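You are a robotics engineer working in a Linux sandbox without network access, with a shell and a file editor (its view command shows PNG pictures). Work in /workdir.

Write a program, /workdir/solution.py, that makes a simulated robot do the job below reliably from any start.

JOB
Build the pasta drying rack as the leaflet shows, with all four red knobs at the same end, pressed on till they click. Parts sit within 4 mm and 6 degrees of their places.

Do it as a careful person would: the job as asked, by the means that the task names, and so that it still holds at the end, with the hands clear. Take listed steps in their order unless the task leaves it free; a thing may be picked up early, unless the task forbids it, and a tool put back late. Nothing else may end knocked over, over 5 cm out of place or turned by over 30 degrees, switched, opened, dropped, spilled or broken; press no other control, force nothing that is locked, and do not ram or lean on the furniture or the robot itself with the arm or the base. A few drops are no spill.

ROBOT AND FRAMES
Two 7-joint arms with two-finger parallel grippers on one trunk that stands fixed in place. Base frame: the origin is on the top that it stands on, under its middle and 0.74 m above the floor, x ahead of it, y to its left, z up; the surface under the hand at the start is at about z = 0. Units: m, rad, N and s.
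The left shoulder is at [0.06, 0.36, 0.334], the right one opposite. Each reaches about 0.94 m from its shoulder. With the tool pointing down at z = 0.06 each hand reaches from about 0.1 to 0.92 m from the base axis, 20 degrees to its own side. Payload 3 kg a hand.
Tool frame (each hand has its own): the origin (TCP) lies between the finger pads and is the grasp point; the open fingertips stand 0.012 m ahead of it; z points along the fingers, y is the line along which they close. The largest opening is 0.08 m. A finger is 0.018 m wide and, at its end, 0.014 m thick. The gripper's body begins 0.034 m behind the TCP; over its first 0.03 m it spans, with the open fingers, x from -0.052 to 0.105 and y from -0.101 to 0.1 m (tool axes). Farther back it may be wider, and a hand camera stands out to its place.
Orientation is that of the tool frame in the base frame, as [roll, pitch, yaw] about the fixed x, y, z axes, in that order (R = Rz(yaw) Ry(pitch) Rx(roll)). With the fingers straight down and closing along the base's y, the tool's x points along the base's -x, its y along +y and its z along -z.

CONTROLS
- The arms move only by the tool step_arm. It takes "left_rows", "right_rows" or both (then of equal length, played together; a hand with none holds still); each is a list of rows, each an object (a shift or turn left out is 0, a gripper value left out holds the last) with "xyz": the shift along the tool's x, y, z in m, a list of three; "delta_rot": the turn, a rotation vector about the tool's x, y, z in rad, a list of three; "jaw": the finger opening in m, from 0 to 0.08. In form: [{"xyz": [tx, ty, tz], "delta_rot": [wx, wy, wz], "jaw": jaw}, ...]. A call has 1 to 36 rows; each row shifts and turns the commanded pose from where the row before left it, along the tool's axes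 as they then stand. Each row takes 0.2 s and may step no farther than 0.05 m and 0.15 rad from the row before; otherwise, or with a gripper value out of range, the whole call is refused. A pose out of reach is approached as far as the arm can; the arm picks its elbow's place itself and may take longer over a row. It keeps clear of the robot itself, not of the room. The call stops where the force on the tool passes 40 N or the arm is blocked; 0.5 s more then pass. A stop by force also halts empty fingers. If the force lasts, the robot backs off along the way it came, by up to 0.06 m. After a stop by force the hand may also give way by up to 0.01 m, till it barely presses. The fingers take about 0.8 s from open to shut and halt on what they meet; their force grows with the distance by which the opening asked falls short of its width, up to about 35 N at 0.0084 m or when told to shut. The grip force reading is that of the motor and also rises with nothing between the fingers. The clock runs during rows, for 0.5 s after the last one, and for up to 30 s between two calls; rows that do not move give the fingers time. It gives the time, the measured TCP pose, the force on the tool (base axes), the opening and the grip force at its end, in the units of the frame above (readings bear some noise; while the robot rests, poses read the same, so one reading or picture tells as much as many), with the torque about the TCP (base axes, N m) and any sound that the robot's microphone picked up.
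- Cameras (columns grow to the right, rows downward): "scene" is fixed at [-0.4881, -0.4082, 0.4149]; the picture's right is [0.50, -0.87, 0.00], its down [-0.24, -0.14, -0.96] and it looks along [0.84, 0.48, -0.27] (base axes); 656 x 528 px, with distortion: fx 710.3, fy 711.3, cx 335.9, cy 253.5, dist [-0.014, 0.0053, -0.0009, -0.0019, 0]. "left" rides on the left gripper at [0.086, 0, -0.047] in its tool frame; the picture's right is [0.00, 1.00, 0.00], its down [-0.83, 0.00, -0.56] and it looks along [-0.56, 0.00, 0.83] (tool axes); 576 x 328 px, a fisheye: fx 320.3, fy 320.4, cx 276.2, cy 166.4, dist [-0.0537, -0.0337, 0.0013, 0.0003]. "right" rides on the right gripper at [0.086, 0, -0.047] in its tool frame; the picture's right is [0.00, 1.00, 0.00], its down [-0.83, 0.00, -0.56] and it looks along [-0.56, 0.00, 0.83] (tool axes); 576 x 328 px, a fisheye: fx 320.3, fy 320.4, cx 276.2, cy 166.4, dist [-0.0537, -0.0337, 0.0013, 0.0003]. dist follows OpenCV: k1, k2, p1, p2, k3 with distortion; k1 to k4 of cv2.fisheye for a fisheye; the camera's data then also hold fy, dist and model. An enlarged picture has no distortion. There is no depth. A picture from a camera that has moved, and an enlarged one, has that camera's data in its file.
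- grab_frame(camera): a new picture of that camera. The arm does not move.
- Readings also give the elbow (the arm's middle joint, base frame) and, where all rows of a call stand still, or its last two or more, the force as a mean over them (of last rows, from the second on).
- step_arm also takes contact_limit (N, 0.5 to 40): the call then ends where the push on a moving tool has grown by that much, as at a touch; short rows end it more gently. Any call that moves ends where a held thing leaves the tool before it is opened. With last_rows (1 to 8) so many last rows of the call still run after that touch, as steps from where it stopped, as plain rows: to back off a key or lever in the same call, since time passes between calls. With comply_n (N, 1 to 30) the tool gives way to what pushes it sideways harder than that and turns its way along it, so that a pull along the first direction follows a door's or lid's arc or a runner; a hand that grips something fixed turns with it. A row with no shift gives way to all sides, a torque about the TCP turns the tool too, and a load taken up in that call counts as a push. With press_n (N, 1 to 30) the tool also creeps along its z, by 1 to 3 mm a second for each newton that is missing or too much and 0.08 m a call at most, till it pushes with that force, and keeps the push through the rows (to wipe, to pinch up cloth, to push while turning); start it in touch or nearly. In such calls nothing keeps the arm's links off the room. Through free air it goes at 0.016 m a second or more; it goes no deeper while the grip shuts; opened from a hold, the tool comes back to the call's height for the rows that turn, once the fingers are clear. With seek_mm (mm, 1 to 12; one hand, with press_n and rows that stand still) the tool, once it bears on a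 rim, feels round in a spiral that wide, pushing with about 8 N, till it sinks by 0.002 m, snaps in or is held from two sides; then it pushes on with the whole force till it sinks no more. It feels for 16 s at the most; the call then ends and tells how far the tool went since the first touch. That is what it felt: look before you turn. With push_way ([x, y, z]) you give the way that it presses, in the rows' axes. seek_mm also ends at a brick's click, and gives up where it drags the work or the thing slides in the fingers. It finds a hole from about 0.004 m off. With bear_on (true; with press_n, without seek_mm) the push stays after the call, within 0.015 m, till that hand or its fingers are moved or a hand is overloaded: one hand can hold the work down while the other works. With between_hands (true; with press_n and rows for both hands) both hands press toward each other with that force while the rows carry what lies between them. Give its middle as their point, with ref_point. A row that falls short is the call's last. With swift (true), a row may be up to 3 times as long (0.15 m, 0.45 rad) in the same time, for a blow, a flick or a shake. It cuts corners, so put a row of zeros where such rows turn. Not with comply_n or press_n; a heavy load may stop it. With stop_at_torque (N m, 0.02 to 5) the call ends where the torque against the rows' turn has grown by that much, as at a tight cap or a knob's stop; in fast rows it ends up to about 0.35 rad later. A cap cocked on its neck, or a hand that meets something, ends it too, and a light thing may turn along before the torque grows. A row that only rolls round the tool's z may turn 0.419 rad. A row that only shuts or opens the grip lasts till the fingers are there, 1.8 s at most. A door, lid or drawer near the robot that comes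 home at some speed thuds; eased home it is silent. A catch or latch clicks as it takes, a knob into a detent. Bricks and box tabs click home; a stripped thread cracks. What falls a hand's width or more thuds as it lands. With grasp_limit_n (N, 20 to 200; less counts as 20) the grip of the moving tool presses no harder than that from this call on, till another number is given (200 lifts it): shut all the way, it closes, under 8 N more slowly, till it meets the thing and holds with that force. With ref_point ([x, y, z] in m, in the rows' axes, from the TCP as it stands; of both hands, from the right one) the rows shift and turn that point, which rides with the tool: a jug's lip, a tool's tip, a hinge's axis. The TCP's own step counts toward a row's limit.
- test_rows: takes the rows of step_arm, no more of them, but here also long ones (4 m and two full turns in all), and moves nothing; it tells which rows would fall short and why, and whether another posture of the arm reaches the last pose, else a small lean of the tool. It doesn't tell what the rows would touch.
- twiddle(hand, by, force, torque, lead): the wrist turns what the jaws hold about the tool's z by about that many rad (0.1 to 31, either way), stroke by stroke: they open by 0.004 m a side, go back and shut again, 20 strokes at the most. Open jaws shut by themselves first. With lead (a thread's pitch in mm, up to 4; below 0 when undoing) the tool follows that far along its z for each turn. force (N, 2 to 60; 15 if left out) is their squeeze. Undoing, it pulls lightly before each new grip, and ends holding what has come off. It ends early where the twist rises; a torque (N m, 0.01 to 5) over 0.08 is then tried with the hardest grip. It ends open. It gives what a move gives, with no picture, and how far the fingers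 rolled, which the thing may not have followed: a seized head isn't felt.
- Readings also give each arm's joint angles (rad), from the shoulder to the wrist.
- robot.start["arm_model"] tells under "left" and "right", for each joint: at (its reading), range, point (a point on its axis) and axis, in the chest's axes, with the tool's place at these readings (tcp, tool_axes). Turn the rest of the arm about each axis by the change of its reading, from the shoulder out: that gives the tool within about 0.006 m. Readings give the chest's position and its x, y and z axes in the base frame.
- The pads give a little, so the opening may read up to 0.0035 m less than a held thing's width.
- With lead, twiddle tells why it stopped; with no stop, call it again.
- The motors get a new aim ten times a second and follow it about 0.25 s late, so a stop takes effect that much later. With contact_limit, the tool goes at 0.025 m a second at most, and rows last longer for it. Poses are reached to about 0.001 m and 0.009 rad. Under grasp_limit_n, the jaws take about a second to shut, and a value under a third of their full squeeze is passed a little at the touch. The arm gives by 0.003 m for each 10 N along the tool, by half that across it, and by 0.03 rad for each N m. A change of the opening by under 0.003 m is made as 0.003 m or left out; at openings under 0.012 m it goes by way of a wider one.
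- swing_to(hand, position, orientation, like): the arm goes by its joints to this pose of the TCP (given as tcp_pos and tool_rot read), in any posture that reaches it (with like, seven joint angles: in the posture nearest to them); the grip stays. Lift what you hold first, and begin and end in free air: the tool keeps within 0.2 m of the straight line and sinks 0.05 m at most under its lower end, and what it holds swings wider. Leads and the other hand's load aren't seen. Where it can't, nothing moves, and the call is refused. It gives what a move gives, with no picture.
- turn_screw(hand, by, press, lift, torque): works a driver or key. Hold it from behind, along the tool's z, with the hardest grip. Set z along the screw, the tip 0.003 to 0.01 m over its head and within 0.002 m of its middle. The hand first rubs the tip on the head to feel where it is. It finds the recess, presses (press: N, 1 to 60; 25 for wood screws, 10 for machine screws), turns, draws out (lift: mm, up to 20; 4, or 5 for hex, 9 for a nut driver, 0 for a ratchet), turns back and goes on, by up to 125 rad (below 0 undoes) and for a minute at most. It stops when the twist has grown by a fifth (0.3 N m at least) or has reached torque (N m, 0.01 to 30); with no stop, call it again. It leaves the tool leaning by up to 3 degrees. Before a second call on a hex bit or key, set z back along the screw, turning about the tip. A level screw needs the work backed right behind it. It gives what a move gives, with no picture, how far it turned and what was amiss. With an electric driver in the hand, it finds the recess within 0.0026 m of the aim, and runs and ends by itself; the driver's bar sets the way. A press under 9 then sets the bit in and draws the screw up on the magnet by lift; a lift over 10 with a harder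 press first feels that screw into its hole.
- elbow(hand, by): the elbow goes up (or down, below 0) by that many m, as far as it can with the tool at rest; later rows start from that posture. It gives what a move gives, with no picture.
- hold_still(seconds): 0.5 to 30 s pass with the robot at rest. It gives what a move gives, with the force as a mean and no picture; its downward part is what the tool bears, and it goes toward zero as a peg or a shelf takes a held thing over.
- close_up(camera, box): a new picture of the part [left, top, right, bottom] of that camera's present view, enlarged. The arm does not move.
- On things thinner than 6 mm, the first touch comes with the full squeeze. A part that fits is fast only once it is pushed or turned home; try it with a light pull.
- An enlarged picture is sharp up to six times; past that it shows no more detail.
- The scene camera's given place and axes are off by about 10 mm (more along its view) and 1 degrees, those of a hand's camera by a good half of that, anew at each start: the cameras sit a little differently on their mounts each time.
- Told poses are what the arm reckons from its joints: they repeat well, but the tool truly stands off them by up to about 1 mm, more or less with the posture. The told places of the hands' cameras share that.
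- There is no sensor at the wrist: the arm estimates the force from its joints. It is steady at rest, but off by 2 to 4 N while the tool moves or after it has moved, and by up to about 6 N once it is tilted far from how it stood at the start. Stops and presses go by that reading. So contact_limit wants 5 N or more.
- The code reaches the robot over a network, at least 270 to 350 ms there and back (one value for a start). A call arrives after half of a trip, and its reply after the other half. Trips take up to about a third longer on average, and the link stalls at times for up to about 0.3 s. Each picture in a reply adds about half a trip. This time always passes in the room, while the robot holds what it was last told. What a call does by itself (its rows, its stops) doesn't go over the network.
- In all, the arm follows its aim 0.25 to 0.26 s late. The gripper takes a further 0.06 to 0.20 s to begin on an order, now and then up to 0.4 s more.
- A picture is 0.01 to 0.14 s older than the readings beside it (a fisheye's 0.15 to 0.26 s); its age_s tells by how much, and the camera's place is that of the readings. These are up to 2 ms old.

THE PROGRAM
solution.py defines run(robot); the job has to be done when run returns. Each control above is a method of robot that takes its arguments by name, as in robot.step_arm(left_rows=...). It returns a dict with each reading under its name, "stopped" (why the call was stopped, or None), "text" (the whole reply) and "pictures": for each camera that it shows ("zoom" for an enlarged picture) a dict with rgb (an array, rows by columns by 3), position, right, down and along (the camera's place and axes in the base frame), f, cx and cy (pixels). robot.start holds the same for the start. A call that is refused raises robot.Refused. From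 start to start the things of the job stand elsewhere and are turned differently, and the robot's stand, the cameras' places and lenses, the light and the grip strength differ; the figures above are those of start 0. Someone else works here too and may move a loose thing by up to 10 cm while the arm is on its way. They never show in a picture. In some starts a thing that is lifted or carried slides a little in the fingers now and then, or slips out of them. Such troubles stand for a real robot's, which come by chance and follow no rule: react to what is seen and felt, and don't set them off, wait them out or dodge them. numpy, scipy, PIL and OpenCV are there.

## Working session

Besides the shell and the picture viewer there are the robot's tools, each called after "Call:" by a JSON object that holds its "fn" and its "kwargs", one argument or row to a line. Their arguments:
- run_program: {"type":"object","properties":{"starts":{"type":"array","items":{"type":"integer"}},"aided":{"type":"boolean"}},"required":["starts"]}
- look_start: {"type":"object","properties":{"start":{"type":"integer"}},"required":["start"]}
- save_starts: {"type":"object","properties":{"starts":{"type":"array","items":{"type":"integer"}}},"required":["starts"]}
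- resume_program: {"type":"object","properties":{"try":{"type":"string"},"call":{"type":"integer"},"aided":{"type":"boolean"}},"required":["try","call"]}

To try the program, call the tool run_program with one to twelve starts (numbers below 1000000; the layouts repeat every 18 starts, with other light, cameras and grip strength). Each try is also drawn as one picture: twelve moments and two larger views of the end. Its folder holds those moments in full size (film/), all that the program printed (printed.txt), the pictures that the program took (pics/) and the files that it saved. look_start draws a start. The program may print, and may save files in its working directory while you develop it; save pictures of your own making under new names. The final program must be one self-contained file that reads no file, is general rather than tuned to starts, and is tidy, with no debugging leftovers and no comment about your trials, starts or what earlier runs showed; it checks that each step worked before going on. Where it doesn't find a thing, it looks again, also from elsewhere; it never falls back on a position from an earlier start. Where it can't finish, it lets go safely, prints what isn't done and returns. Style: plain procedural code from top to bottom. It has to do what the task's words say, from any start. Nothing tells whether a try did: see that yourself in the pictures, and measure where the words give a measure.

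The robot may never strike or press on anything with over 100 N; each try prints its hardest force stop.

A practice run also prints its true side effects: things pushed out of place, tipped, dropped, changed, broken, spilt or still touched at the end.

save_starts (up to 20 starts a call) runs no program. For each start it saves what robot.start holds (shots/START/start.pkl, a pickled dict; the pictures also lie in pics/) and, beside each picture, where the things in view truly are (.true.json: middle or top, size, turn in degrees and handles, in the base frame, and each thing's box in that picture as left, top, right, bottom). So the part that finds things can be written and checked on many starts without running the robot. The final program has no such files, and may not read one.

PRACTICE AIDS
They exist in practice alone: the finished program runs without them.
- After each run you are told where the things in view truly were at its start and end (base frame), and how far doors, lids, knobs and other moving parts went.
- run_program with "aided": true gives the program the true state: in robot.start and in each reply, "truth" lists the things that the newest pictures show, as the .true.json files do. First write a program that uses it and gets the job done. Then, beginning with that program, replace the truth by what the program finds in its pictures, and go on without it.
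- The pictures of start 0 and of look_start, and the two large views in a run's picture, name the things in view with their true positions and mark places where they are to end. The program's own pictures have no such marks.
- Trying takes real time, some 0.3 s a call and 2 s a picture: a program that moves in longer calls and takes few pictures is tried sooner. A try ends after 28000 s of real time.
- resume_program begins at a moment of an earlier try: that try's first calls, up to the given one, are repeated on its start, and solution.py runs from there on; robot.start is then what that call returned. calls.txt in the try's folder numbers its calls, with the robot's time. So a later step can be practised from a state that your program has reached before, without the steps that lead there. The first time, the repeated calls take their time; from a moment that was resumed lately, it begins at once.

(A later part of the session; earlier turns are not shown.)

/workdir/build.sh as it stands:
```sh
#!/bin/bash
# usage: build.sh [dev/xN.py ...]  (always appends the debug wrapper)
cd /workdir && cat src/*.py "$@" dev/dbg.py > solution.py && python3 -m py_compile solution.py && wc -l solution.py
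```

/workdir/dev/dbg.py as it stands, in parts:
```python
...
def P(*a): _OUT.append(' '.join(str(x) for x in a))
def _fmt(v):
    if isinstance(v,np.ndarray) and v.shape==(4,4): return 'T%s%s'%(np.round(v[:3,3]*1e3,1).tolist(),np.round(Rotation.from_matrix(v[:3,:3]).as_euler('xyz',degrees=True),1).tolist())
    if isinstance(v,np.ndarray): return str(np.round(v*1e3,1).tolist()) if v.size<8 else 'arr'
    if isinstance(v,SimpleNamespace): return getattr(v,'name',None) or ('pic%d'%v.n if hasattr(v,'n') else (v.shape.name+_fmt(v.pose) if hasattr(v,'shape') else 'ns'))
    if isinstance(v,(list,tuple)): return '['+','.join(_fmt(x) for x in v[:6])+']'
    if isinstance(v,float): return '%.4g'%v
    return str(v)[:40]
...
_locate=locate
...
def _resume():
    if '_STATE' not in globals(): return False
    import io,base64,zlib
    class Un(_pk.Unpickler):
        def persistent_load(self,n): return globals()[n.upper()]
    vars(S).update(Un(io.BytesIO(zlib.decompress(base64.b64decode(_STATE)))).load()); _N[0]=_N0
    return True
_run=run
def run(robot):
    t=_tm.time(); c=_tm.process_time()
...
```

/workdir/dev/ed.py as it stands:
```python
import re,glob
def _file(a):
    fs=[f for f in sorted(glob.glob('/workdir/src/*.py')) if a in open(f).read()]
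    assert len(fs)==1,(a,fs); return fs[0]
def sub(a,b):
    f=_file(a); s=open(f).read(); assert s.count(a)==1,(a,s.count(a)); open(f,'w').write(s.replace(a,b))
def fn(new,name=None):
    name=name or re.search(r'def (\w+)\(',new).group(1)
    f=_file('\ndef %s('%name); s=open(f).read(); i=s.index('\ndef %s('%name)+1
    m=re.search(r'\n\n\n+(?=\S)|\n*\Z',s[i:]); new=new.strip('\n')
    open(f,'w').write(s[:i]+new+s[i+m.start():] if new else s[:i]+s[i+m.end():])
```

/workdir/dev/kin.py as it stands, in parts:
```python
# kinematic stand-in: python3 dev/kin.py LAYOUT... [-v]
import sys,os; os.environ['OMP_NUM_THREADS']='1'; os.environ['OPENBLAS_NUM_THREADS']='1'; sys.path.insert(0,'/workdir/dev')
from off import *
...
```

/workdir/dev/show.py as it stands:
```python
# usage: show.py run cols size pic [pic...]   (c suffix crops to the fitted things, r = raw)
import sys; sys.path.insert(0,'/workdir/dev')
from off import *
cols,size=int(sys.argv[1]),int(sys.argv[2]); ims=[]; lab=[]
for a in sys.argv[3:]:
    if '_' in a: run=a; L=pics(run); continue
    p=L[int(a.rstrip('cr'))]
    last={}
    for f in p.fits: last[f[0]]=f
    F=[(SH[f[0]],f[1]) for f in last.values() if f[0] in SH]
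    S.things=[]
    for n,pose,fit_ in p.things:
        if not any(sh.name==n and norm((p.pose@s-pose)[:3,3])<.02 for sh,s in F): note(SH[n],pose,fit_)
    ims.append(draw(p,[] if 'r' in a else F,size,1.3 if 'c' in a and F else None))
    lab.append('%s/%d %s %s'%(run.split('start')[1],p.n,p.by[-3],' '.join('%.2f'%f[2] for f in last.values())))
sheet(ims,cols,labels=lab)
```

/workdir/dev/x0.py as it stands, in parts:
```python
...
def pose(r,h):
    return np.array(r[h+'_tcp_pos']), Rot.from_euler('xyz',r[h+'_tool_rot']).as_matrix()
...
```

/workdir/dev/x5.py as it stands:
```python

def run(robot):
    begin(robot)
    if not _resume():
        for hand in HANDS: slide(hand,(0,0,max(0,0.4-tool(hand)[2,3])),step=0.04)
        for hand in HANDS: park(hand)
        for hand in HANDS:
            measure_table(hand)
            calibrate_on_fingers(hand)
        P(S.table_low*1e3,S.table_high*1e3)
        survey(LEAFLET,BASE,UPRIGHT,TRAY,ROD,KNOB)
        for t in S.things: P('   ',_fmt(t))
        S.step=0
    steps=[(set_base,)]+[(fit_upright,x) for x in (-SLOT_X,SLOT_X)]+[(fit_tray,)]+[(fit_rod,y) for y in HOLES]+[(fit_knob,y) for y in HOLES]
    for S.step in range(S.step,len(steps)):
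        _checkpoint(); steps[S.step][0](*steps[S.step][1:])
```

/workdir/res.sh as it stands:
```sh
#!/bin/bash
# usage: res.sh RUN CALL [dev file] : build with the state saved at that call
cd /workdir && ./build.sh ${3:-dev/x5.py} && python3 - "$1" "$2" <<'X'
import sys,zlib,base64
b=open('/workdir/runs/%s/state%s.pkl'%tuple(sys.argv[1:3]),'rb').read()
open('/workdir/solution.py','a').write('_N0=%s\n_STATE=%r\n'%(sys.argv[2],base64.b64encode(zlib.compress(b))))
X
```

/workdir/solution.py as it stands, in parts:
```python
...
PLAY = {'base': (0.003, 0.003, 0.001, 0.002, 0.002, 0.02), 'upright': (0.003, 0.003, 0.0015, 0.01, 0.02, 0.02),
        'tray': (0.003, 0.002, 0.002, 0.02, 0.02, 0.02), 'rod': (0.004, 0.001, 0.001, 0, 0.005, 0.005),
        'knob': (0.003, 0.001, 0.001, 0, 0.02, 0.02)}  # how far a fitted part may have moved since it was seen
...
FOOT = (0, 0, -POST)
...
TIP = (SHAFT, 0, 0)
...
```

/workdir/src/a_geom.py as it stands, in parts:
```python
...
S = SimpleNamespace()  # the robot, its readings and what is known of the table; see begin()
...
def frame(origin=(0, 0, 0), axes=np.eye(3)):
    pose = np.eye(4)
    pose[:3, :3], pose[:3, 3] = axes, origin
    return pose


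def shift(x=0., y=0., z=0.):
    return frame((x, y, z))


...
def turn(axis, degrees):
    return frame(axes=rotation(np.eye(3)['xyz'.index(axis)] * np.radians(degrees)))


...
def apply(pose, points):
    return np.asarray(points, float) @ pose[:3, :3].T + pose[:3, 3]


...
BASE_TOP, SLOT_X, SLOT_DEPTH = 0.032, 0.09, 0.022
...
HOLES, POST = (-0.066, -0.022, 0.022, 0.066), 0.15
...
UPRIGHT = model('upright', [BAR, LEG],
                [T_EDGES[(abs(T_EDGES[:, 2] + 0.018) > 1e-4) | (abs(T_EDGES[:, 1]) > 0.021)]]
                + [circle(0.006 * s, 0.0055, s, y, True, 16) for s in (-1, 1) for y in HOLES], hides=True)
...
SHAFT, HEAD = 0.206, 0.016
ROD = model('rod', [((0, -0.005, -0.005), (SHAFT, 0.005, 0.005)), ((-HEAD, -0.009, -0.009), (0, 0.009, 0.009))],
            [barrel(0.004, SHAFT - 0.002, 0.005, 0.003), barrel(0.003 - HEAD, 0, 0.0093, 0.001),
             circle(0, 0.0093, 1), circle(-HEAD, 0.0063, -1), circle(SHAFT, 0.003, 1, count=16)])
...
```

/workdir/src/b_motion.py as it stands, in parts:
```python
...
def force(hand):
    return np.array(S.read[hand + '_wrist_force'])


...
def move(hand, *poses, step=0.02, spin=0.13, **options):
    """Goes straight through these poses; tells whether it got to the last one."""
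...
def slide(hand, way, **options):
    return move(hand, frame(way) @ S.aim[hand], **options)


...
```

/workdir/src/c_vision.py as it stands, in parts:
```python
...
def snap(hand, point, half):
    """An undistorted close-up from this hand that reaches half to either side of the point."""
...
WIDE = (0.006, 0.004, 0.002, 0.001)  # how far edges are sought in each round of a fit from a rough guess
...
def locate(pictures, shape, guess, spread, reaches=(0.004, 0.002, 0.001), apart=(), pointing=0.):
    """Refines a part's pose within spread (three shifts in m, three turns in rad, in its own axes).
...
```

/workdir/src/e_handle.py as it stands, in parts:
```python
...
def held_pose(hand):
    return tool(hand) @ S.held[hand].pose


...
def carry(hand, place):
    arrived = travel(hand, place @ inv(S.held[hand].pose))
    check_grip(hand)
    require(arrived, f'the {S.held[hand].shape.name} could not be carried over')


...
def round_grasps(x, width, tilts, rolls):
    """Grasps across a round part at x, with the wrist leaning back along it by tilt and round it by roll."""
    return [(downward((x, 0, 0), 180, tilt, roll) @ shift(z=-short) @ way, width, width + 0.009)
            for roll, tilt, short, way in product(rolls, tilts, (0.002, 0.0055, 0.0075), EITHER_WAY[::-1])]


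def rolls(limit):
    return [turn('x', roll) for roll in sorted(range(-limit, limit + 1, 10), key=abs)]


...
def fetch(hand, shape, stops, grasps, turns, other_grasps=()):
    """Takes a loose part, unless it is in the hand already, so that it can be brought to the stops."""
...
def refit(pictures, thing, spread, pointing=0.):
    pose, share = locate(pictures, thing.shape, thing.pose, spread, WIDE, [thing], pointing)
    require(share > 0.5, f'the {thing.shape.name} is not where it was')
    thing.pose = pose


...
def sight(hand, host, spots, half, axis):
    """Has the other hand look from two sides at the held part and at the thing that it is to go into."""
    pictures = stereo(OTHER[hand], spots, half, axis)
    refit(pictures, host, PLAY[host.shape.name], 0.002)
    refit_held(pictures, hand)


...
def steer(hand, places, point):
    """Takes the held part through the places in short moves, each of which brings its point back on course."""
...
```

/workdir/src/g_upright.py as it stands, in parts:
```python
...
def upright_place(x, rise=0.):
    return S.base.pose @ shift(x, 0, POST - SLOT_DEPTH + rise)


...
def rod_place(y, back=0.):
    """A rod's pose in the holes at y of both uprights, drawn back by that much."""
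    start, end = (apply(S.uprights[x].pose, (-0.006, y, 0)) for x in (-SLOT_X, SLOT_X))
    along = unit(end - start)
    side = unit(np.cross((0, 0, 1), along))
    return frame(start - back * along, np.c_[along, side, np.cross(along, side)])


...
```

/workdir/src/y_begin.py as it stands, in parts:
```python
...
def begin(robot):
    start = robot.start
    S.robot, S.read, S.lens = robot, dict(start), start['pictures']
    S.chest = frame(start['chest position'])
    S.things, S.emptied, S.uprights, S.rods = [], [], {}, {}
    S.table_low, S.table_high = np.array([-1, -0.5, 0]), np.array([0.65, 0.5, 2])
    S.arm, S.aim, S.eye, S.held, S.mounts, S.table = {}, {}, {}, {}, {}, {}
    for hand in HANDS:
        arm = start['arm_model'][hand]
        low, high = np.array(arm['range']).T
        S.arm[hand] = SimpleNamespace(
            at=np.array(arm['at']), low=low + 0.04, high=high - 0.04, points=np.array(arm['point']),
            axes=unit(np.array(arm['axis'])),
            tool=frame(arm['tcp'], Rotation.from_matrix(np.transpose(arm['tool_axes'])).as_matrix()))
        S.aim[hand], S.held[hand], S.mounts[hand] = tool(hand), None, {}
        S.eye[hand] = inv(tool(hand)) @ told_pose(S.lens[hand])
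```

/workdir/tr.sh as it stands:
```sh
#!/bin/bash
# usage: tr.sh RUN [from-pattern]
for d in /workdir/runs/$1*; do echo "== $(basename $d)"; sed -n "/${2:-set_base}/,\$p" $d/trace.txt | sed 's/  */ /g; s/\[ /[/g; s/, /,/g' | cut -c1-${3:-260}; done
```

```bash
cd /workdir && python3 - <<'E'
import sys; sys.path.insert(0,'/workdir/dev')
from ed import *
sub("np.array([-1, -0.5, 0]), np.array([0.65, 0.5, 2])","np.array([-2., -2, 0]), np.array([2., 2, 2])")
E
sed -i 's/        for hand in HANDS: park(hand)/        for hand in HANDS: travel(hand,downward((0.4,0.36*SIDE[hand],0.4),0))/' dev/x5.py; time python3 dev/kin.py 0 2 3 4 7 10 13 15 17 12
```

```text
0: 31s 316 calls base [345. 130.] {'close_on': -0.0, 'steer': -0.8, 'fit_knob': -0.1}
   r u[0,20,90][0,0,0] r u[0,30,90][0,0,0] r t[0,0,0][0,0,180] l r[0,-10,0][30,0,0] l r[0,-10,0][20,0,0] l r[0,-10,0][10,0,0] l r[0,-10,0][10,0,0] r k[0,0,180][0,0,0] r k[0,0,180][0,0,0] l k[0,0,180][0,0,0] l k[0,0,180][0,0,0] SETBACK no knob is to be seen ['fit_knob','fetch','next_loose','require']
2: 30s 286 calls base [370.  25.] {'steer': -0.8, 'fit_knob': -0.1}
   r u[0,20,90][0,0,0] r u[0,20,90][0,0,0] r t[0,0,0][0,0,180] l r[10,-10,-2][30,0,0] l r[0,-10,0][10,0,0] l r[0,-20,0][0,0,0] l r[-11,-20,4][0,0,0] r k[0,-15,180][10,0,0] l k[0,0,0][0,0,0] l k[0,0,0][0,0,0] l k[0,-15,0][0,0,0] SETBACK the knob cannot be held as it has to be ['fit_knob','fetch']
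3: 17s 153 calls base [370.  30.] {'steer': -0.8}
   r u[0,20,90][0,0,0] r u[0,20,90][0,0,0] r t[0,0,0][0,0,180] l r[0,-10,0][20,0,0] l r[0,-10,0][10,0,0] l r[0,30,180][0,0,0] SETBACK the way to the rod is blocked ['fit_rod','fetch','pick','_co','close_on','require']
4: 29s 320 calls base [350. 115.] {'steer': -1.8, 'travel': -7.9, 'fit_knob': -0.1}
   r u[0,10,90][0,0,0] r u[0,10,90][0,0,0] r t[0,0,0][0,0,180] l r[0,30,180][30,0,0] l r[0,-10,0][10,0,0] l r[0,-20,0][0,0,0] l r[0,30,180][0,0,0] r k[0,0,180][0,0,0] r k[0,0,180][0,0,0] r k[0,0,180][0,0,0] l k[0,0,180][0,0,0] SETBACK no knob is to be seen ['fit_knob','fetch','next_loose','require']
7: 30s 324 calls base [415.  70.] {'steer': 0.2, 'fit_knob': -0.1}
   r u[0,10,90][0,0,0] r u[0,20,90][0,0,0] r t[0,0,0][0,0,180] l r[10,-10,-2][20,0,0] l r[0,-10,0][10,0,0] l r[0,30,180][0,0,0] l r[0,45,180][-50,0,0] r k[0,0,180][0,0,0] r k[0,0,180][0,0,0] r k[0,0,180][0,0,0] l k[0,0,0][0,0,0] SETBACK no knob is to be seen ['fit_knob','fetch','next_loose','require']
10: 30s 309 calls base [360. 175.] {'close_on': -0.0, 'steer': -0.8, 'fit_knob': -0.1}
   r u[0,20,90][0,0,0] r u[0,30,90][0,0,0] r t[0,0,0][0,0,180] l r[0,-10,0][20,0,0] l r[0,-10,0][10,0,0] l r[0,-10,0][10,0,0] l r[0,-20,0][0,0,0] r k[0,0,180][0,0,0] r k[0,0,180][0,0,0] l k[0,0,0][0,0,0] l k[0,0,0][0,0,0] SETBACK no knob is to be seen ['fit_knob','fetch','next_loose','require']
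13: 21s 184 calls base [370.  -0.] {'steer': -0.8}
   r u[0,10,90][0,0,0] r u[0,20,90][0,0,0] r t[0,0,0][0,0,180] l r[10,-10,-2][30,0,0] l r[0,-10,0][10,0,0] l r[0,30,180][0,0,0] SETBACK the rod lies where it cannot be taken ['fit_rod','fetch','rehandle']
15: 20s 182 calls base [370.  60.] {'steer': -0.8}
   r u[0,20,90][0,0,0] r u[0,20,90][0,0,0] r t[0,0,0][0,0,180] l r[0,-10,0][20,0,0] l r[0,-10,0][10,0,0] l r[0,30,180][0,0,0] SETBACK the rod lies where it cannot be taken ['fit_rod','fetch','rehandle']
17: 29s 283 calls base [345. 105.] {'steer': -0.8, 'fit_knob': -0.1}
   r u[0,20,90][0,0,0] r u[0,20,90][0,0,0] r t[0,0,180][0,0,0] l r[0,-10,0][30,0,0] l r[0,-10,0][20,0,0] l r[0,30,180][0,0,0] l r[12,29,-174][0,0,0] r k[0,0,180][0,0,0] l k[0,0,180][0,0,0] l k[0,0,180][0,0,0] l k[0,0,180][0,0,0] SETBACK the knob cannot be held as it has to be ['fit_knob','fetch']
12: 30s 312 calls base [305.  70.] {'steer': -32.7, 'travel': -41.4, 'fit_knob': -0.1}
   r u[0,10,90][0,0,0] r u[0,10,90][0,0,0] r t[0,0,0][0,0,180] l r[0,-10,0][40,0,0] l r[0,-10,0][30,0,0] l r[0,30,180][10,0,0] l r[0,45,180][0,0,0] r k[0,0,180][0,0,0] r k[0,-15,180][10,0,0] l k[0,-15,180][0,0,0] l k[0,-15,180][0,0,0] SETBACK no knob is to be seen ['fit_knob','fetch','next_loose','require']
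real	2m20.164s
user	4m9.657s
sys	0m1.940s
```

```bash
cd /workdir && ./build.sh dev/x5.py
```

```text
1363 solution.py
```

Call:
{"fn": "run_program", "kwargs": {
  "starts": [23,26],
  "aided": true
}}

```text
start 23: the program ran to its end; ended at 283 s after 136 calls; force stops 0; side effects: none; picture: runs/019_start23/film.png
truly, at the start (base frame, m): pasta rack base middle [0.337, 0.195, 0.019], turned -99.0 degrees; flour tray middle [0.442, -0.021, 0.018], turned -126.0 degrees; rack upright middle [0.328, -0.16, 0.094], turned -90.0 degrees; rack upright middle [0.328, -0.225, 0.094], turned -90.0 degrees; drying rod middle [0.245, 0.563, 0.027], turned 174.0 degrees; drying rod middle [0.295, 0.557, 0.027], turned 174.0 degrees; drying rod middle [0.346, 0.552, 0.027], turned 174.0 degrees; drying rod middle [0.395, 0.547, 0.027], turned -6.0 degrees; rod knob middle [0.243, -0.015, 0.021], turned 0.0 degrees; rod knob middle [0.243, -0.075, 0.021], turned 0.0 degrees; rod knob middle [0.303, -0.015, 0.021], turned 0.0 degrees; rod knob middle [0.303, -0.075, 0.021], turned 0.0 degrees; pasta rack leaflet middle [0.596, 0.498, 0.133], turned -85.0 degrees; rod board middle [0.32, 0.555, 0.014], turned -96.0 degrees
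truly, at the end (base frame, m): pasta rack base middle [0.37, 0.195, 0.019], turned -90.0 degrees; flour tray middle [0.371, 0.192, 0.04], turned -90.0 degrees; rack upright middle [0.371, 0.285, 0.094], turned 90.0 degrees; rack upright middle [0.37, 0.105, 0.094], turned 90.0 degrees; drying rod middle [0.245, 0.563, 0.027], turned 174.0 degrees; drying rod middle [0.295, 0.557, 0.027], turned 174.0 degrees; drying rod middle [0.346, 0.552, 0.027], turned 174.0 degrees; drying rod middle [0.395, 0.547, 0.027], turned -6.0 degrees; rod knob middle [0.243, -0.015, 0.021], turned 0.0 degrees; rod knob middle [0.243, -0.075, 0.021], turned 0.0 degrees; rod knob middle [0.303, -0.015, 0.021], turned 0.0 degrees; rod knob middle [0.303, -0.075, 0.021], turned 0.0 degrees; gingham napkin middle [0.326, -0.418, 0.021], its own corners [[0.291, -0.367, 0.0], [0.237, -0.438, 0.0], [0.437, -0.516, 0.0], [0.397, -0.349, 0.0]], 32% lying open; pasta rack leaflet middle [0.596, 0.498, 0.133], turned -85.0 degrees; rod board middle [0.32, 0.555, 0.014], turned -96.0 degrees

start 26: the program ran to its end; ended at 346 s after 169 calls; force stops 0; side effects: pasta rod4 is still touched; picture: runs/019_start26/film.png
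truly, at the start (base frame, m): pasta rack base middle [0.291, 0.128, 0.019], turned 93.0 degrees; flour tray middle [0.43, -0.101, 0.018], turned -125.0 degrees; rack upright middle [0.328, -0.21, 0.094], turned -90.0 degrees; rack upright middle [0.328, -0.275, 0.094], turned -90.0 degrees; drying rod middle [0.24, 0.502, 0.027], turned 175.0 degrees; drying rod middle [0.29, 0.497, 0.027], turned 175.0 degrees; drying rod middle [0.341, 0.492, 0.027], turned 175.0 degrees; drying rod middle [0.39, 0.488, 0.027], turned -5.0 degrees; rod knob middle [0.243, -0.065, 0.021], turned 0.0 degrees; rod knob middle [0.243, -0.125, 0.021], turned 0.0 degrees; rod knob middle [0.303, -0.065, 0.021], turned 0.0 degrees; rod knob middle [0.303, -0.125, 0.021], turned 0.0 degrees; pasta rack leaflet middle [0.581, 0.362, 0.133], turned -82.0 degrees; upright board middle [0.328, -0.165, 0.015], turned -90.0 degrees; rod board middle [0.315, 0.495, 0.014], turned -95.0 degrees
truly, at the end (base frame, m): pasta rack base middle [0.37, 0.145, 0.019], turned 90.0 degrees; flour tray middle [0.37, 0.142, 0.04], turned -90.0 degrees; rack upright middle [0.37, 0.232, 0.094], turned 90.0 degrees; rack upright middle [0.37, 0.051, 0.094], turned 90.0 degrees; drying rod middle [0.24, 0.502, 0.027], turned 175.0 degrees; drying rod middle [0.29, 0.497, 0.027], turned 175.0 degrees; drying rod middle [0.341, 0.492, 0.027], turned 175.0 degrees; drying rod middle [0.304, 0.165, 0.159], turned 175.0 degrees; rod knob middle [0.243, -0.065, 0.021], turned 0.0 degrees; rod knob middle [0.243, -0.125, 0.021], turned 0.0 degrees; rod knob middle [0.303, -0.065, 0.021], turned 0.0 degrees; rod knob middle [0.303, -0.125, 0.021], turned 0.0 degrees; rod board middle [0.315, 0.495, 0.014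], turned -95.0 degrees; pasta rack leaflet middle [0.581, 0.362, 0.133], turned -82.0 degrees; upright board middle [0.328, -0.165, 0.015], turned -90.0 degrees
```

```bash
cd /workdir && ./tr.sh 019 fit_tray
```

```text
== 019_start23
#113 228.9s > fit_tray []
#114 234.4s > examine [right,trayT[443.1,-22.5,10.5][0.0,-0.0,53.3]]
 locate tray [36,37] T[442.1,-21.2,10.3][0.1,0.2,53.8] d [0.4 -0.1 1.2 1.7 3.2 -4.4] q 0.94
 #118 242.3s examine -> trayT[442.1,-21.2,10.3][0.1,0.2,53.8]
 #118 242.3s choose_grasp -> [T[26.5,0.0,17.0][180.0,0.0,180.0],0.05,0.068,T[0.0,0.0,0.0][0.0,0.0,180.0]]
 locate tray [38] T[441.5,-21.1,10.3][0.1,0.2,53.8] d [-0.3 0.6 0.1 -0.1 0.3 0. ] q 0.95
 locate tray [39] T[369.8,197.3,201.3][-0.1,-0.5,-89.8] d [-2.8 0.6 -0.3 -0.5 -5.7 1.3] q 0.87
tray T[-0.0,1.0,0.5][0.2,-0.3,0.1] [-0.5 -0.6 -2.8]
 locate base [40] T[370.6,194.6,31.9][0.1,-0.0,-90.1] d [-0.5 0.4 -0.2 0. -0.1 -1.2] q 0.99
 locate tray [40] T[370.6,192.0,33.3][0.3,-0.3,-90.1] d [2. -0.7 0.7 0.8 1. -1.6] q 0.81
tray in base T[2.5,-0.0,1.4][0.3,-0.2,0.1]
 #135 278.0s fit_tray -> None
CHECKPOINT 135
#135 278.0s > fit_rod [-0.066]
#136 282.4s > examine [left,rodT[716.1,27.4,26.7][0.0,0.0,90.3]]
SETBACK the left hand found no place to look from ['fit_rod','fetch','next_loose','examine','look_down','look']
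real 308 cpu 48 pics 41
== 019_start26
#111 224.7s > fit_tray []
#112 229.2s > examine [right,trayT[430.2,-101.2,10.1][-0.0,-0.0,54.8]]
 locate tray [36,37] T[429.9,-101.4,9.7][0.0,0.2,54.8] d [0.2 0.1 0.3 0.5 3. 1. ] q 0.99
 #116 236.5s examine -> trayT[429.9,-101.4,9.7][0.0,0.2,54.8]
 #116 236.5s choose_grasp -> [T[26.5,0.0,17.0][180.0,0.0,180.0],0.05,0.068,T[0.0,0.0,0.0][0.0,0.0,180.0]]
 locate tray [38] T[429.3,-101.3,10.0][0.0,0.2,55.1] d [-0.2 0.6 0.3 -0. 0.2 4.4] q 0.98
 locate tray [39] T[369.2,146.8,202.6][0.0,-0.2,-90.1] d [-2.3 0.1 0.2 0.3 -2. -1.2] q 0.88
tray T[0.1,0.4,1.2][0.0,-0.2,-0.1] [0.2 0.2 -0.1]
 locate base [40] T[370.1,144.2,32.1][0.0,-0.1,-90.1] d [-0.3 0.3 0. 0. -0.1 -1.2] q 0.99
 locate tray [40] T[369.6,141.7,31.1][0.1,-0.3,-90.0] d [2.1 -0.5 -2.1 0.7 -0.5 0.5] q 1.00
tray in base T[2.5,-0.4,-1.0][0.1,-0.2,0.0]
 #133 272.2s fit_tray -> None
CHECKPOINT 133
#133 272.2s > fit_rod [-0.066]
#134 276.2s > examine [left,rodT[399.3,581.5,26.8][0.0,0.0,-95.5]]
 locate rod [41,42] T[399.0,581.5,27.3][-0.0,0.1,-95.3] d [0.1 0. 0.2 -0. 1.1 -0.1] q 0.79
 #138 285.1s examine -> rodT[399.0,581.5,27.3][-0.0,0.1,-95.3]
 #138 285.1s choose_grasp -> [T[-12.2,0.0,1.9][-180.0,20.0,-180.0],0.0186,0.0276,T[0.0,0.0,0.0][20.0,0.0,0.0]]
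 locate rod [43] T[398.9,581.6,27.3][-0.0,0.1,-95.2] d [-0.2 -0.1 0. -0. 0.1 1.6] q 0.71
 locate upright [44,45] T[370.4,234.3,159.8][0.0,-0.1,-90.2] d [-0.4 0.1 -0.2 1.9 0.9 -2.4] q 0.91
 locate rod [44,45] T[305.4,471.4,159.4][0.1,0.2,-90.4] d [-0.3 -0.1 -0.6 0. 1.5 0.6] q 0.96
tip [2.4,-66.5,0.2] [0.9 -0.9 1.3]
 locate upright [46] T[370.5,234.3,159.8][-0.1,-0.1,-90.2] d [0. 0.1 0. -1. 1. 0.6] q 0.99
 locate upright [47,48] T[369.5,54.3,159.6][0.0,-0.1,-90.2] d [-0.4 -0.1 -0.6 1.9 1. -3.7] q 0.98
 locate rod [47,48] T[305.0,292.8,159.9][0.2,0.1,-90.3] d [-0. -0. -0.5 0. 5.7 1.8] q 0.87
tip [1.4,-66.1,-0.3] [1.5 2.4 2.7]
 locate upright [49] T[369.8,51.1,159.8][-0.3,0.3,-93.1] d [3.2 0.4 0.2 -5.3 6.5 -50.9] q 0.29
SETBACK the upright is not where it was ['fit_rod','refit','require']
real 382 cpu 52 pics 50
```

```bash
cd /workdir && python3 dev/show.py 3 600 019_start26 44 45 46 47 48 49r
```

```text
(no output)
```

View /workdir/tmp/m.png

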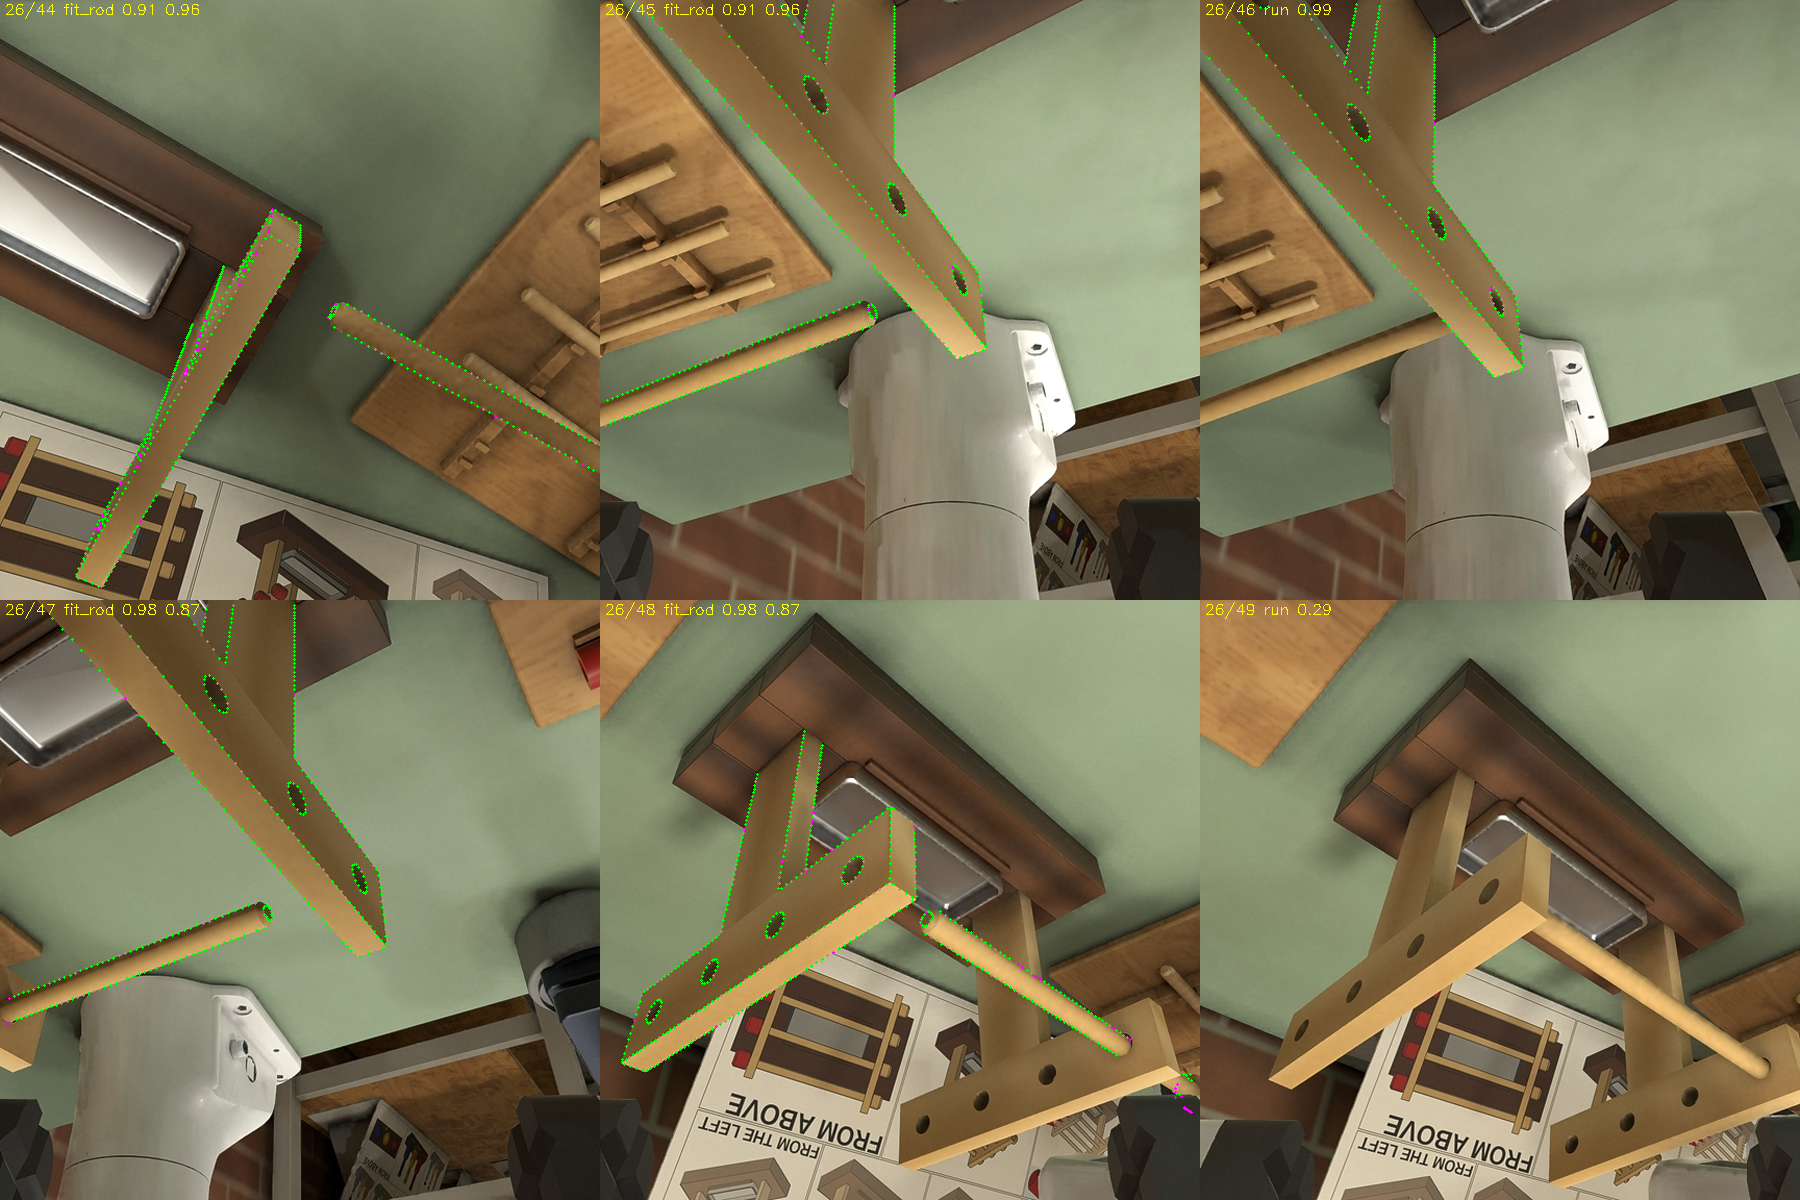

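```bash
cd /workdir && cat > dev/x7.py <<'E'

def refit_upright(pictures, x, pointing=0.):
    upright, fits = S.uprights[x], []
    leans = [upright_place(x) @ frame(FOOT) @ turn('y', lean) @ turn('z', yaw) @ inv(frame(FOOT))
             for lean, yaw in product((0, 1.3, 2.6, -1.3, -2.6, 4), (0, -2.5, 2.5))]
    for guess in [upright.pose] + leans:
        fits.append(_locate(pictures, UPRIGHT, guess, PLAY['upright'], WIDE, [upright]))
        if fits[-1][1] > 0.8:
            break
    upright.pose = max(fits, key=lambda item: item[1])[0]
    refit(pictures, upright, PLAY['upright'], pointing)

def run(robot):
    begin(robot); _resume(); hand='left'; y=HOLES[0]
    fetch(hand, ROD, [rod_place(y, back) for back in (SHAFT + 0.025, 0.15, 0.08, 0.003)],
          round_grasps(-0.0115, 0.0186, (10, 20, 30, 45, 0), (0, 10, -10)), rolls(50))
    carry(hand, rod_place(y, SHAFT + 0.025))
    x=-SLOT_X; upright=S.uprights[x]
    spots = [apply(upright.pose, (d, y, 0)) for d in (-0.045, 0.007)]
    sight(hand, upright, spots, 0.11, upright.pose[:3, 0])
    def tr(): return [(t['centre'],t['yaw'],t['tilt']) for t in S.read['truth'] if t['name'] in('rack upright','pasta rack base') and t['centre'][1]>.1]
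    for dy,dz in ((0,0),(0,.5),(0,-.5),(.6,0),(-.6,0),(0,1),(0,-1),(1.3,0),(-1.3,0),(0,2),(0,-2),(2.3,0)):
        P('-- offset',dy,dz)
        place=frame(apply(upright.pose,(-.006,y+dy/1e3,dz/1e3)),rod_place(y)[:3,:3])@shift(-SHAFT)
        steer(hand, [place@shift(-d) for d in (0.015, 0.008, 0.003)], TIP)
        P('tip', _fmt(apply(inv(upright.pose) @ held_pose(hand), TIP)-(-.006,y,0)))
        for d in (.008,.016):
            slide(hand, apply(place@shift(d), TIP) - apply(held_pose(hand), TIP), step=0.002, contact_limit=8)
            p=snap('right', spots[1], 0.11); n=len(_OUT); refit_upright([p],x); del _OUT[n:]
            P(d,'tip', _fmt(apply(inv(upright.pose) @ held_pose(hand), TIP)-(-.006,y,0)), 'upright',_fmt(inv(upright_place(x))@upright.pose),force(hand),tr())
        move(hand,place@shift(-.025)@inv(S.held[hand].pose),step=.004)
        p=snap('right', spots[1], 0.11); n=len(_OUT); refit_upright([p],x); del _OUT[n:]
        P('back',_fmt(inv(upright_place(x))@upright.pose)); locate([p],ROD,held_pose(hand),(.001,0,0,0,.02,0))
E
./res.sh 019_start26 133 dev/x7.py; sed -n '131,135p' runs/019_start26/calls.txt
```

```text
1380 solution.py
131 269.7 s step_arm
132 272.2 s swing_to
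133 272.6 s close_up
134 276.2 s swing_to
135 278.4 s swing_to
```

Call:
{"fn": "resume_program", "kwargs": {
  "try": "019_start26",
  "call": 133,
  "aided": true
}}

```text
start 26: the program ran to its end; ended at 273 s after 0 calls; force stops 0; side effects: none; picture: runs/020_start26/film.png
truly, at the start (base frame, m): pasta rack base middle [0.291, 0.128, 0.019], turned 93.0 degrees; flour tray middle [0.43, -0.101, 0.018], turned -125.0 degrees; rack upright middle [0.328, -0.21, 0.094], turned -90.0 degrees; rack upright middle [0.328, -0.275, 0.094], turned -90.0 degrees; drying rod middle [0.24, 0.502, 0.027], turned 175.0 degrees; drying rod middle [0.29, 0.497, 0.027], turned 175.0 degrees; drying rod middle [0.341, 0.492, 0.027], turned 175.0 degrees; drying rod middle [0.39, 0.488, 0.027], turned -5.0 degrees; rod knob middle [0.243, -0.065, 0.021], turned 0.0 degrees; rod knob middle [0.243, -0.125, 0.021], turned 0.0 degrees; rod knob middle [0.303, -0.065, 0.021], turned 0.0 degrees; rod knob middle [0.303, -0.125, 0.021], turned 0.0 degrees; pasta rack leaflet middle [0.581, 0.362, 0.133], turned -82.0 degrees; upright board middle [0.328, -0.165, 0.015], turned -90.0 degrees; rod board middle [0.315, 0.495, 0.014], turned -95.0 degrees
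truly, at the end (base frame, m): pasta rack base middle [0.37, 0.145, 0.019], turned 90.0 degrees; flour tray middle [0.37, 0.142, 0.04], turned -90.0 degrees; rack upright middle [0.37, 0.235, 0.094], turned 90.0 degrees; rack upright middle [0.37, 0.055, 0.094], turned 90.0 degrees; drying rod middle [0.24, 0.502, 0.027], turned 175.0 degrees; drying rod middle [0.29, 0.497, 0.027], turned 175.0 degrees; drying rod middle [0.341, 0.492, 0.027], turned 175.0 degrees; drying rod middle [0.39, 0.488, 0.027], turned -5.0 degrees; rod knob middle [0.243, -0.065, 0.021], turned 0.0 degrees; rod knob middle [0.243, -0.125, 0.021], turned 0.0 degrees; rod knob middle [0.303, -0.065, 0.021], turned 0.0 degrees; rod knob middle [0.303, -0.125, 0.021], turned 0.0 degrees; pasta rack leaflet middle [0.581, 0.362, 0.133], turned -82.0 degrees; rod board middle [0.315, 0.495, 0.014], turned -95.0 degrees; upright board middle [0.328, -0.165, 0.015], turned -90.0 degrees
```

```bash
cd /workdir && cat runs/020_start26/trace.txt; python3 - <<'E'
s=open('/workdir/dev/dbg.py').read()
s=s.replace("_run=run\n","""_begin=begin
def begin(robot):
    if '_STATE' in globals(): S.robot,S.read=robot,dict(robot.start); _resume()
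    else: _begin(robot)
_run=run
""",1)
open('/workdir/dev/dbg.py','w').write(s)
E
./res.sh 019_start26 133 dev/x7.py
```

```text
Traceback (most recent call last):
  File "solution.py", line 1375, in run
    try: _run(robot)
         ~~~~^^^^^^^
  File "solution.py", line 1292, in run
    begin(robot); _resume(); hand='left'; y=HOLES[0]
    ~~~~~^^^^^^^
  File "solution.py", line 1276, in begin
    S.eye[hand] = inv(tool(hand)) @ told_pose(S.lens[hand])
                                              ~~~~~~^^^^^^
KeyError: 'left'

real 0 cpu 0 pics 0
1384 solution.py
```

Call:
{"fn": "resume_program", "kwargs": {
  "try": "019_start26",
  "call": 133,
  "aided": true
}}

```text
start 26: the program ran to its end; ended at 411 s after 88 calls; force stops 0; side effects: pasta rod4 is still touched; picture: runs/021_start26/film.png
truly, at the start (base frame, m): pasta rack base middle [0.291, 0.128, 0.019], turned 93.0 degrees; flour tray middle [0.43, -0.101, 0.018], turned -125.0 degrees; rack upright middle [0.328, -0.21, 0.094], turned -90.0 degrees; rack upright middle [0.328, -0.275, 0.094], turned -90.0 degrees; drying rod middle [0.24, 0.502, 0.027], turned 175.0 degrees; drying rod middle [0.29, 0.497, 0.027], turned 175.0 degrees; drying rod middle [0.341, 0.492, 0.027], turned 175.0 degrees; drying rod middle [0.39, 0.488, 0.027], turned -5.0 degrees; rod knob middle [0.243, -0.065, 0.021], turned 0.0 degrees; rod knob middle [0.243, -0.125, 0.021], turned 0.0 degrees; rod knob middle [0.303, -0.065, 0.021], turned 0.0 degrees; rod knob middle [0.303, -0.125, 0.021], turned 0.0 degrees; pasta rack leaflet middle [0.581, 0.362, 0.133], turned -82.0 degrees; upright board middle [0.328, -0.165, 0.015], turned -90.0 degrees; rod board middle [0.315,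 0.495, 0.014], turned -95.0 degrees
truly, at the end (base frame, m): pasta rack base middle [0.367, 0.133, 0.019], turned 93.0 degrees; flour tray middle [0.368, 0.131, 0.04], turned -87.0 degrees; rack upright middle [0.363, 0.218, 0.094], turned 93.0 degrees; rack upright middle [0.372, 0.044, 0.094], turned 93.0 degrees; drying rod middle [0.24, 0.502, 0.027], turned 175.0 degrees; drying rod middle [0.29, 0.497, 0.027], turned 175.0 degrees; drying rod middle [0.341, 0.492, 0.027], turned 175.0 degrees; drying rod middle [0.297, 0.328, 0.159], turned 174.0 degrees; rod knob middle [0.243, -0.065, 0.021], turned 0.0 degrees; rod knob middle [0.243, -0.125, 0.021], turned 0.0 degrees; rod knob middle [0.303, -0.065, 0.021], turned 0.0 degrees; rod knob middle [0.303, -0.125, 0.021], turned 0.0 degrees; rod board middle [0.315, 0.495, 0.014], turned -95.0 degrees; pasta rack leaflet middle [0.581, 0.362, 0.133], turned -82.0 degrees
```

```bash
cd /workdir && ./tr.sh 021 locate.up 200; python3 dev/show.py 4 450 021_start26 5r 6r 8r 9r
```

```text
== 021_start26
 locate upright [3,4] T[370.3,234.4,159.7][0.0,-0.1,-90.2] d [-0.5 -0. -0.3 2.2 0.6 -1.7] q 0.89
 locate rod [3,4] T[305.0,471.3,159.0][0.0,-0.0,-90.2] d [-0.4 -0.2 -0.6 0. -1. 5.1] q 0.92
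-- offset 0 0
tip [-2.8,0.3,-0.2]
0.008 tip [7.8,-0.0,-0.1] upright T[0.1,0.2,-0.2][-0.1,0.0,-0.0] [0.6 0. 0.6] [([0.37,0.145,0.019],90.0,0),([0.37,0.235,0.094],90.0,0)]
0.016 tip [16.4,-0.4,0.1] upright T[0.1,0.2,-0.1][-0.1,0.0,0.0] [1.6 -0.1 0.8] [([0.37,0.145,0.019],90.0,0),([0.37,0.235,0.094],90.0,0)]
back T[0.1,0.2,-0.2][-0.1,0.0,0.0]
 locate rod [7] T[305.1,471.0,159.0][0.0,0.1,-90.2] d [0.2 0. -0. 0. 2.9 -0. ] q 0.96
-- offset 0 0.5
tip [-2.7,0.1,0.3]
0.008 tip [7.3,-0.3,-0.3] upright T[0.1,0.2,-0.2][-0.1,0.1,0.1] [-1.1 0.3 1. ] [([0.37,0.145,0.019],90.0,0),([0.37,0.235,0.094],90.0,0)]
0.016 tip [13.1,-0.0,0.8] upright T[4.1,0.5,0.0][-0.3,1.6,-0.0] [0. -0.1 1. ] [([0.37,0.145,0.019],90.0,0),([0.37,0.233,0.094],90.0,2)]
back T[-5.3,0.3,0.0][-0.3,-2.2,-0.0]
 locate rod [10] T[305.9,470.4,159.9][0.0,0.1,-90.2] d [0.2 -0. 0. -0. 2.2 -0. ] q 0.96
-- offset 0 -0.5
tip [-3.0,0.4,-0.4]
0.008 tip [1.2,0.4,-1.0] upright T[1.5,-0.4,-0.1][-0.1,0.4,-0.0] [0.2 0.5 -0.7] [([0.37,0.145,0.019],90.0,0),([0.37,0.234,0.094],90.0,0)]
0.016 tip [8.8,-1.0,-0.4] upright T[2.1,0.6,0.2][-0.3,0.6,-0.1] [1.1 -0.4 -0.3] [([0.37,0.145,0.019],90.0,0),([0.37,0.234,0.094],90.0,1)]
back T[0.3,-0.3,-0.2][-0.2,0.1,-0.0]
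 locate rod [13] T[305.5,475.7,159.1][0.0,0.1,-90.2] d [-0.2 0. -0. 0. 3.1 0. ] q 0.94
-- offset 0.6 0
tip [-4.1,1.5,-0.2]
0.008 tip [3.7,-0.1,-0.4] upright T[5.6,0.7,0.0][-0.4,2.2,-0.1] [-0.3 0.2 1.1] [([0.37,0.145,0.019],90.0,0),([0.37,0.232,0.094],90.0,2)]
0.016 tip [10.6,-0.5,-0.6] upright T[5.5,-0.0,-0.1][-0.2,2.3,-0.0] [-0.4 -0.4 1.4] [([0.37,0.145,0.019],90.0,0),([0.37,0.232,0.094],90.0,2)]
back T[-0.2,-0.2,-0.1][-0.1,0.1,-0.0]
 locate rod [16] T[305.0,470.1,160.0][0.1,0.2,-90.2] d [-0.2 0. -0. 0. 6.4 0. ] q 0.94
-- offset -0.6 0
tip [-2.8,-0.1,0.4]
0.008 tip [7.8,-0.2,0.2] upright T[0.2,-0.2,-0.2][-0.1,0.2,0.0] [0.6 0.5 0.6] [([0.37,0.145,0.019],90.0,0),([0.37,0.235,0.094],90.0,0)]
0.016 tip [15.5,-1.3,-0.5] upright T[-0.1,-0.2,-0.1][-0.1,0.1,0.1] [0.8 0.7 -0.1] [([0.37,0.145,0.019],90.0,0),([0.37,0.235,0.094],90.0,0)]
back T[0.0,-0.3,-0.2][-0.1,0.1,-0.1]
 locate rod [19] T[304.3,470.8,160.2][0.0,0.2,-90.2] d [-0.1 0. -0. 0. 4.1 0. ] q 0.94
-- offset 0 1
tip [-3.3,1.1,0.6]
0.008 tip [2.8,-0.2,0.5] upright T[5.6,-0.4,-0.1][-0.1,2.3,-0.0] [-0.4 0.5 0.8] [([0.37,0.145,0.019],90.0,0),([0.37,0.232,0.094],90.0,2)]
0.016 tip [9.9,-0.9,1.9] upright T[5.6,0.2,0.0][-0.3,2.3,-0.0] [-0.6 0.9 0.4] [([0.37,0.145,0.019],90.0,0),([0.37,0.232,0.094],90.0,2)]
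back T[0.2,-0.4,-0.1][-0.1,0.1,-0.0]
 locate rod [22] T[304.1,470.1,161.5][0.0,0.8,-90.2] d [-0.4 0. -0. 0. 14.4 0. ] q 0.96
-- offset 0 -1
tip [-4.0,0.1,-1.6]
0.008 tip [-0.7,-0.3,-1.4] upright T[8.0,-0.1,-0.1][-0.1,3.3,0.1] [-0.5 3.2 1.5] [([0.37,0.145,0.019],90.0,0),([0.37,0.231,0.094],90.0,3)]
0.016 tip [-0.6,3.5,-0.9] upright T[15.1,-3.5,0.0][-0.2,3.4,1.9] [-0.4 4.2 1.7] [([0.369,0.138,0.019],92.0,0),([0.366,0.224,0.094],92.0,3)]
back T[6.4,-4.5,-0.1][-0.1,0.1,1.8]
 locate rod [25] T[304.0,469.5,159.9][0.1,0.2,-90.1] d [0.9 -0. -0. -0. 5.6 -0. ] q 0.93
-- offset 1.3 0
tip [-3.0,0.9,-0.2]
0.008 tip [-0.5,1.4,-0.7] upright T[13.9,-3.9,-0.0][-0.1,2.9,1.9] [-0.2 2.5 0.9] [([0.369,0.138,0.019],92.0,0),([0.366,0.224,0.094],92.0,3)]
 locate upright [27] T[364.6,225.3,160.6][0.1,2.7,-86.8] d [0. -0.5 0.1 -0.3 0.4 0.5] q 0.29
SETBACK the upright is not where it was ['refit_upright','refit','require']
real 165 cpu 6 pics 28
```

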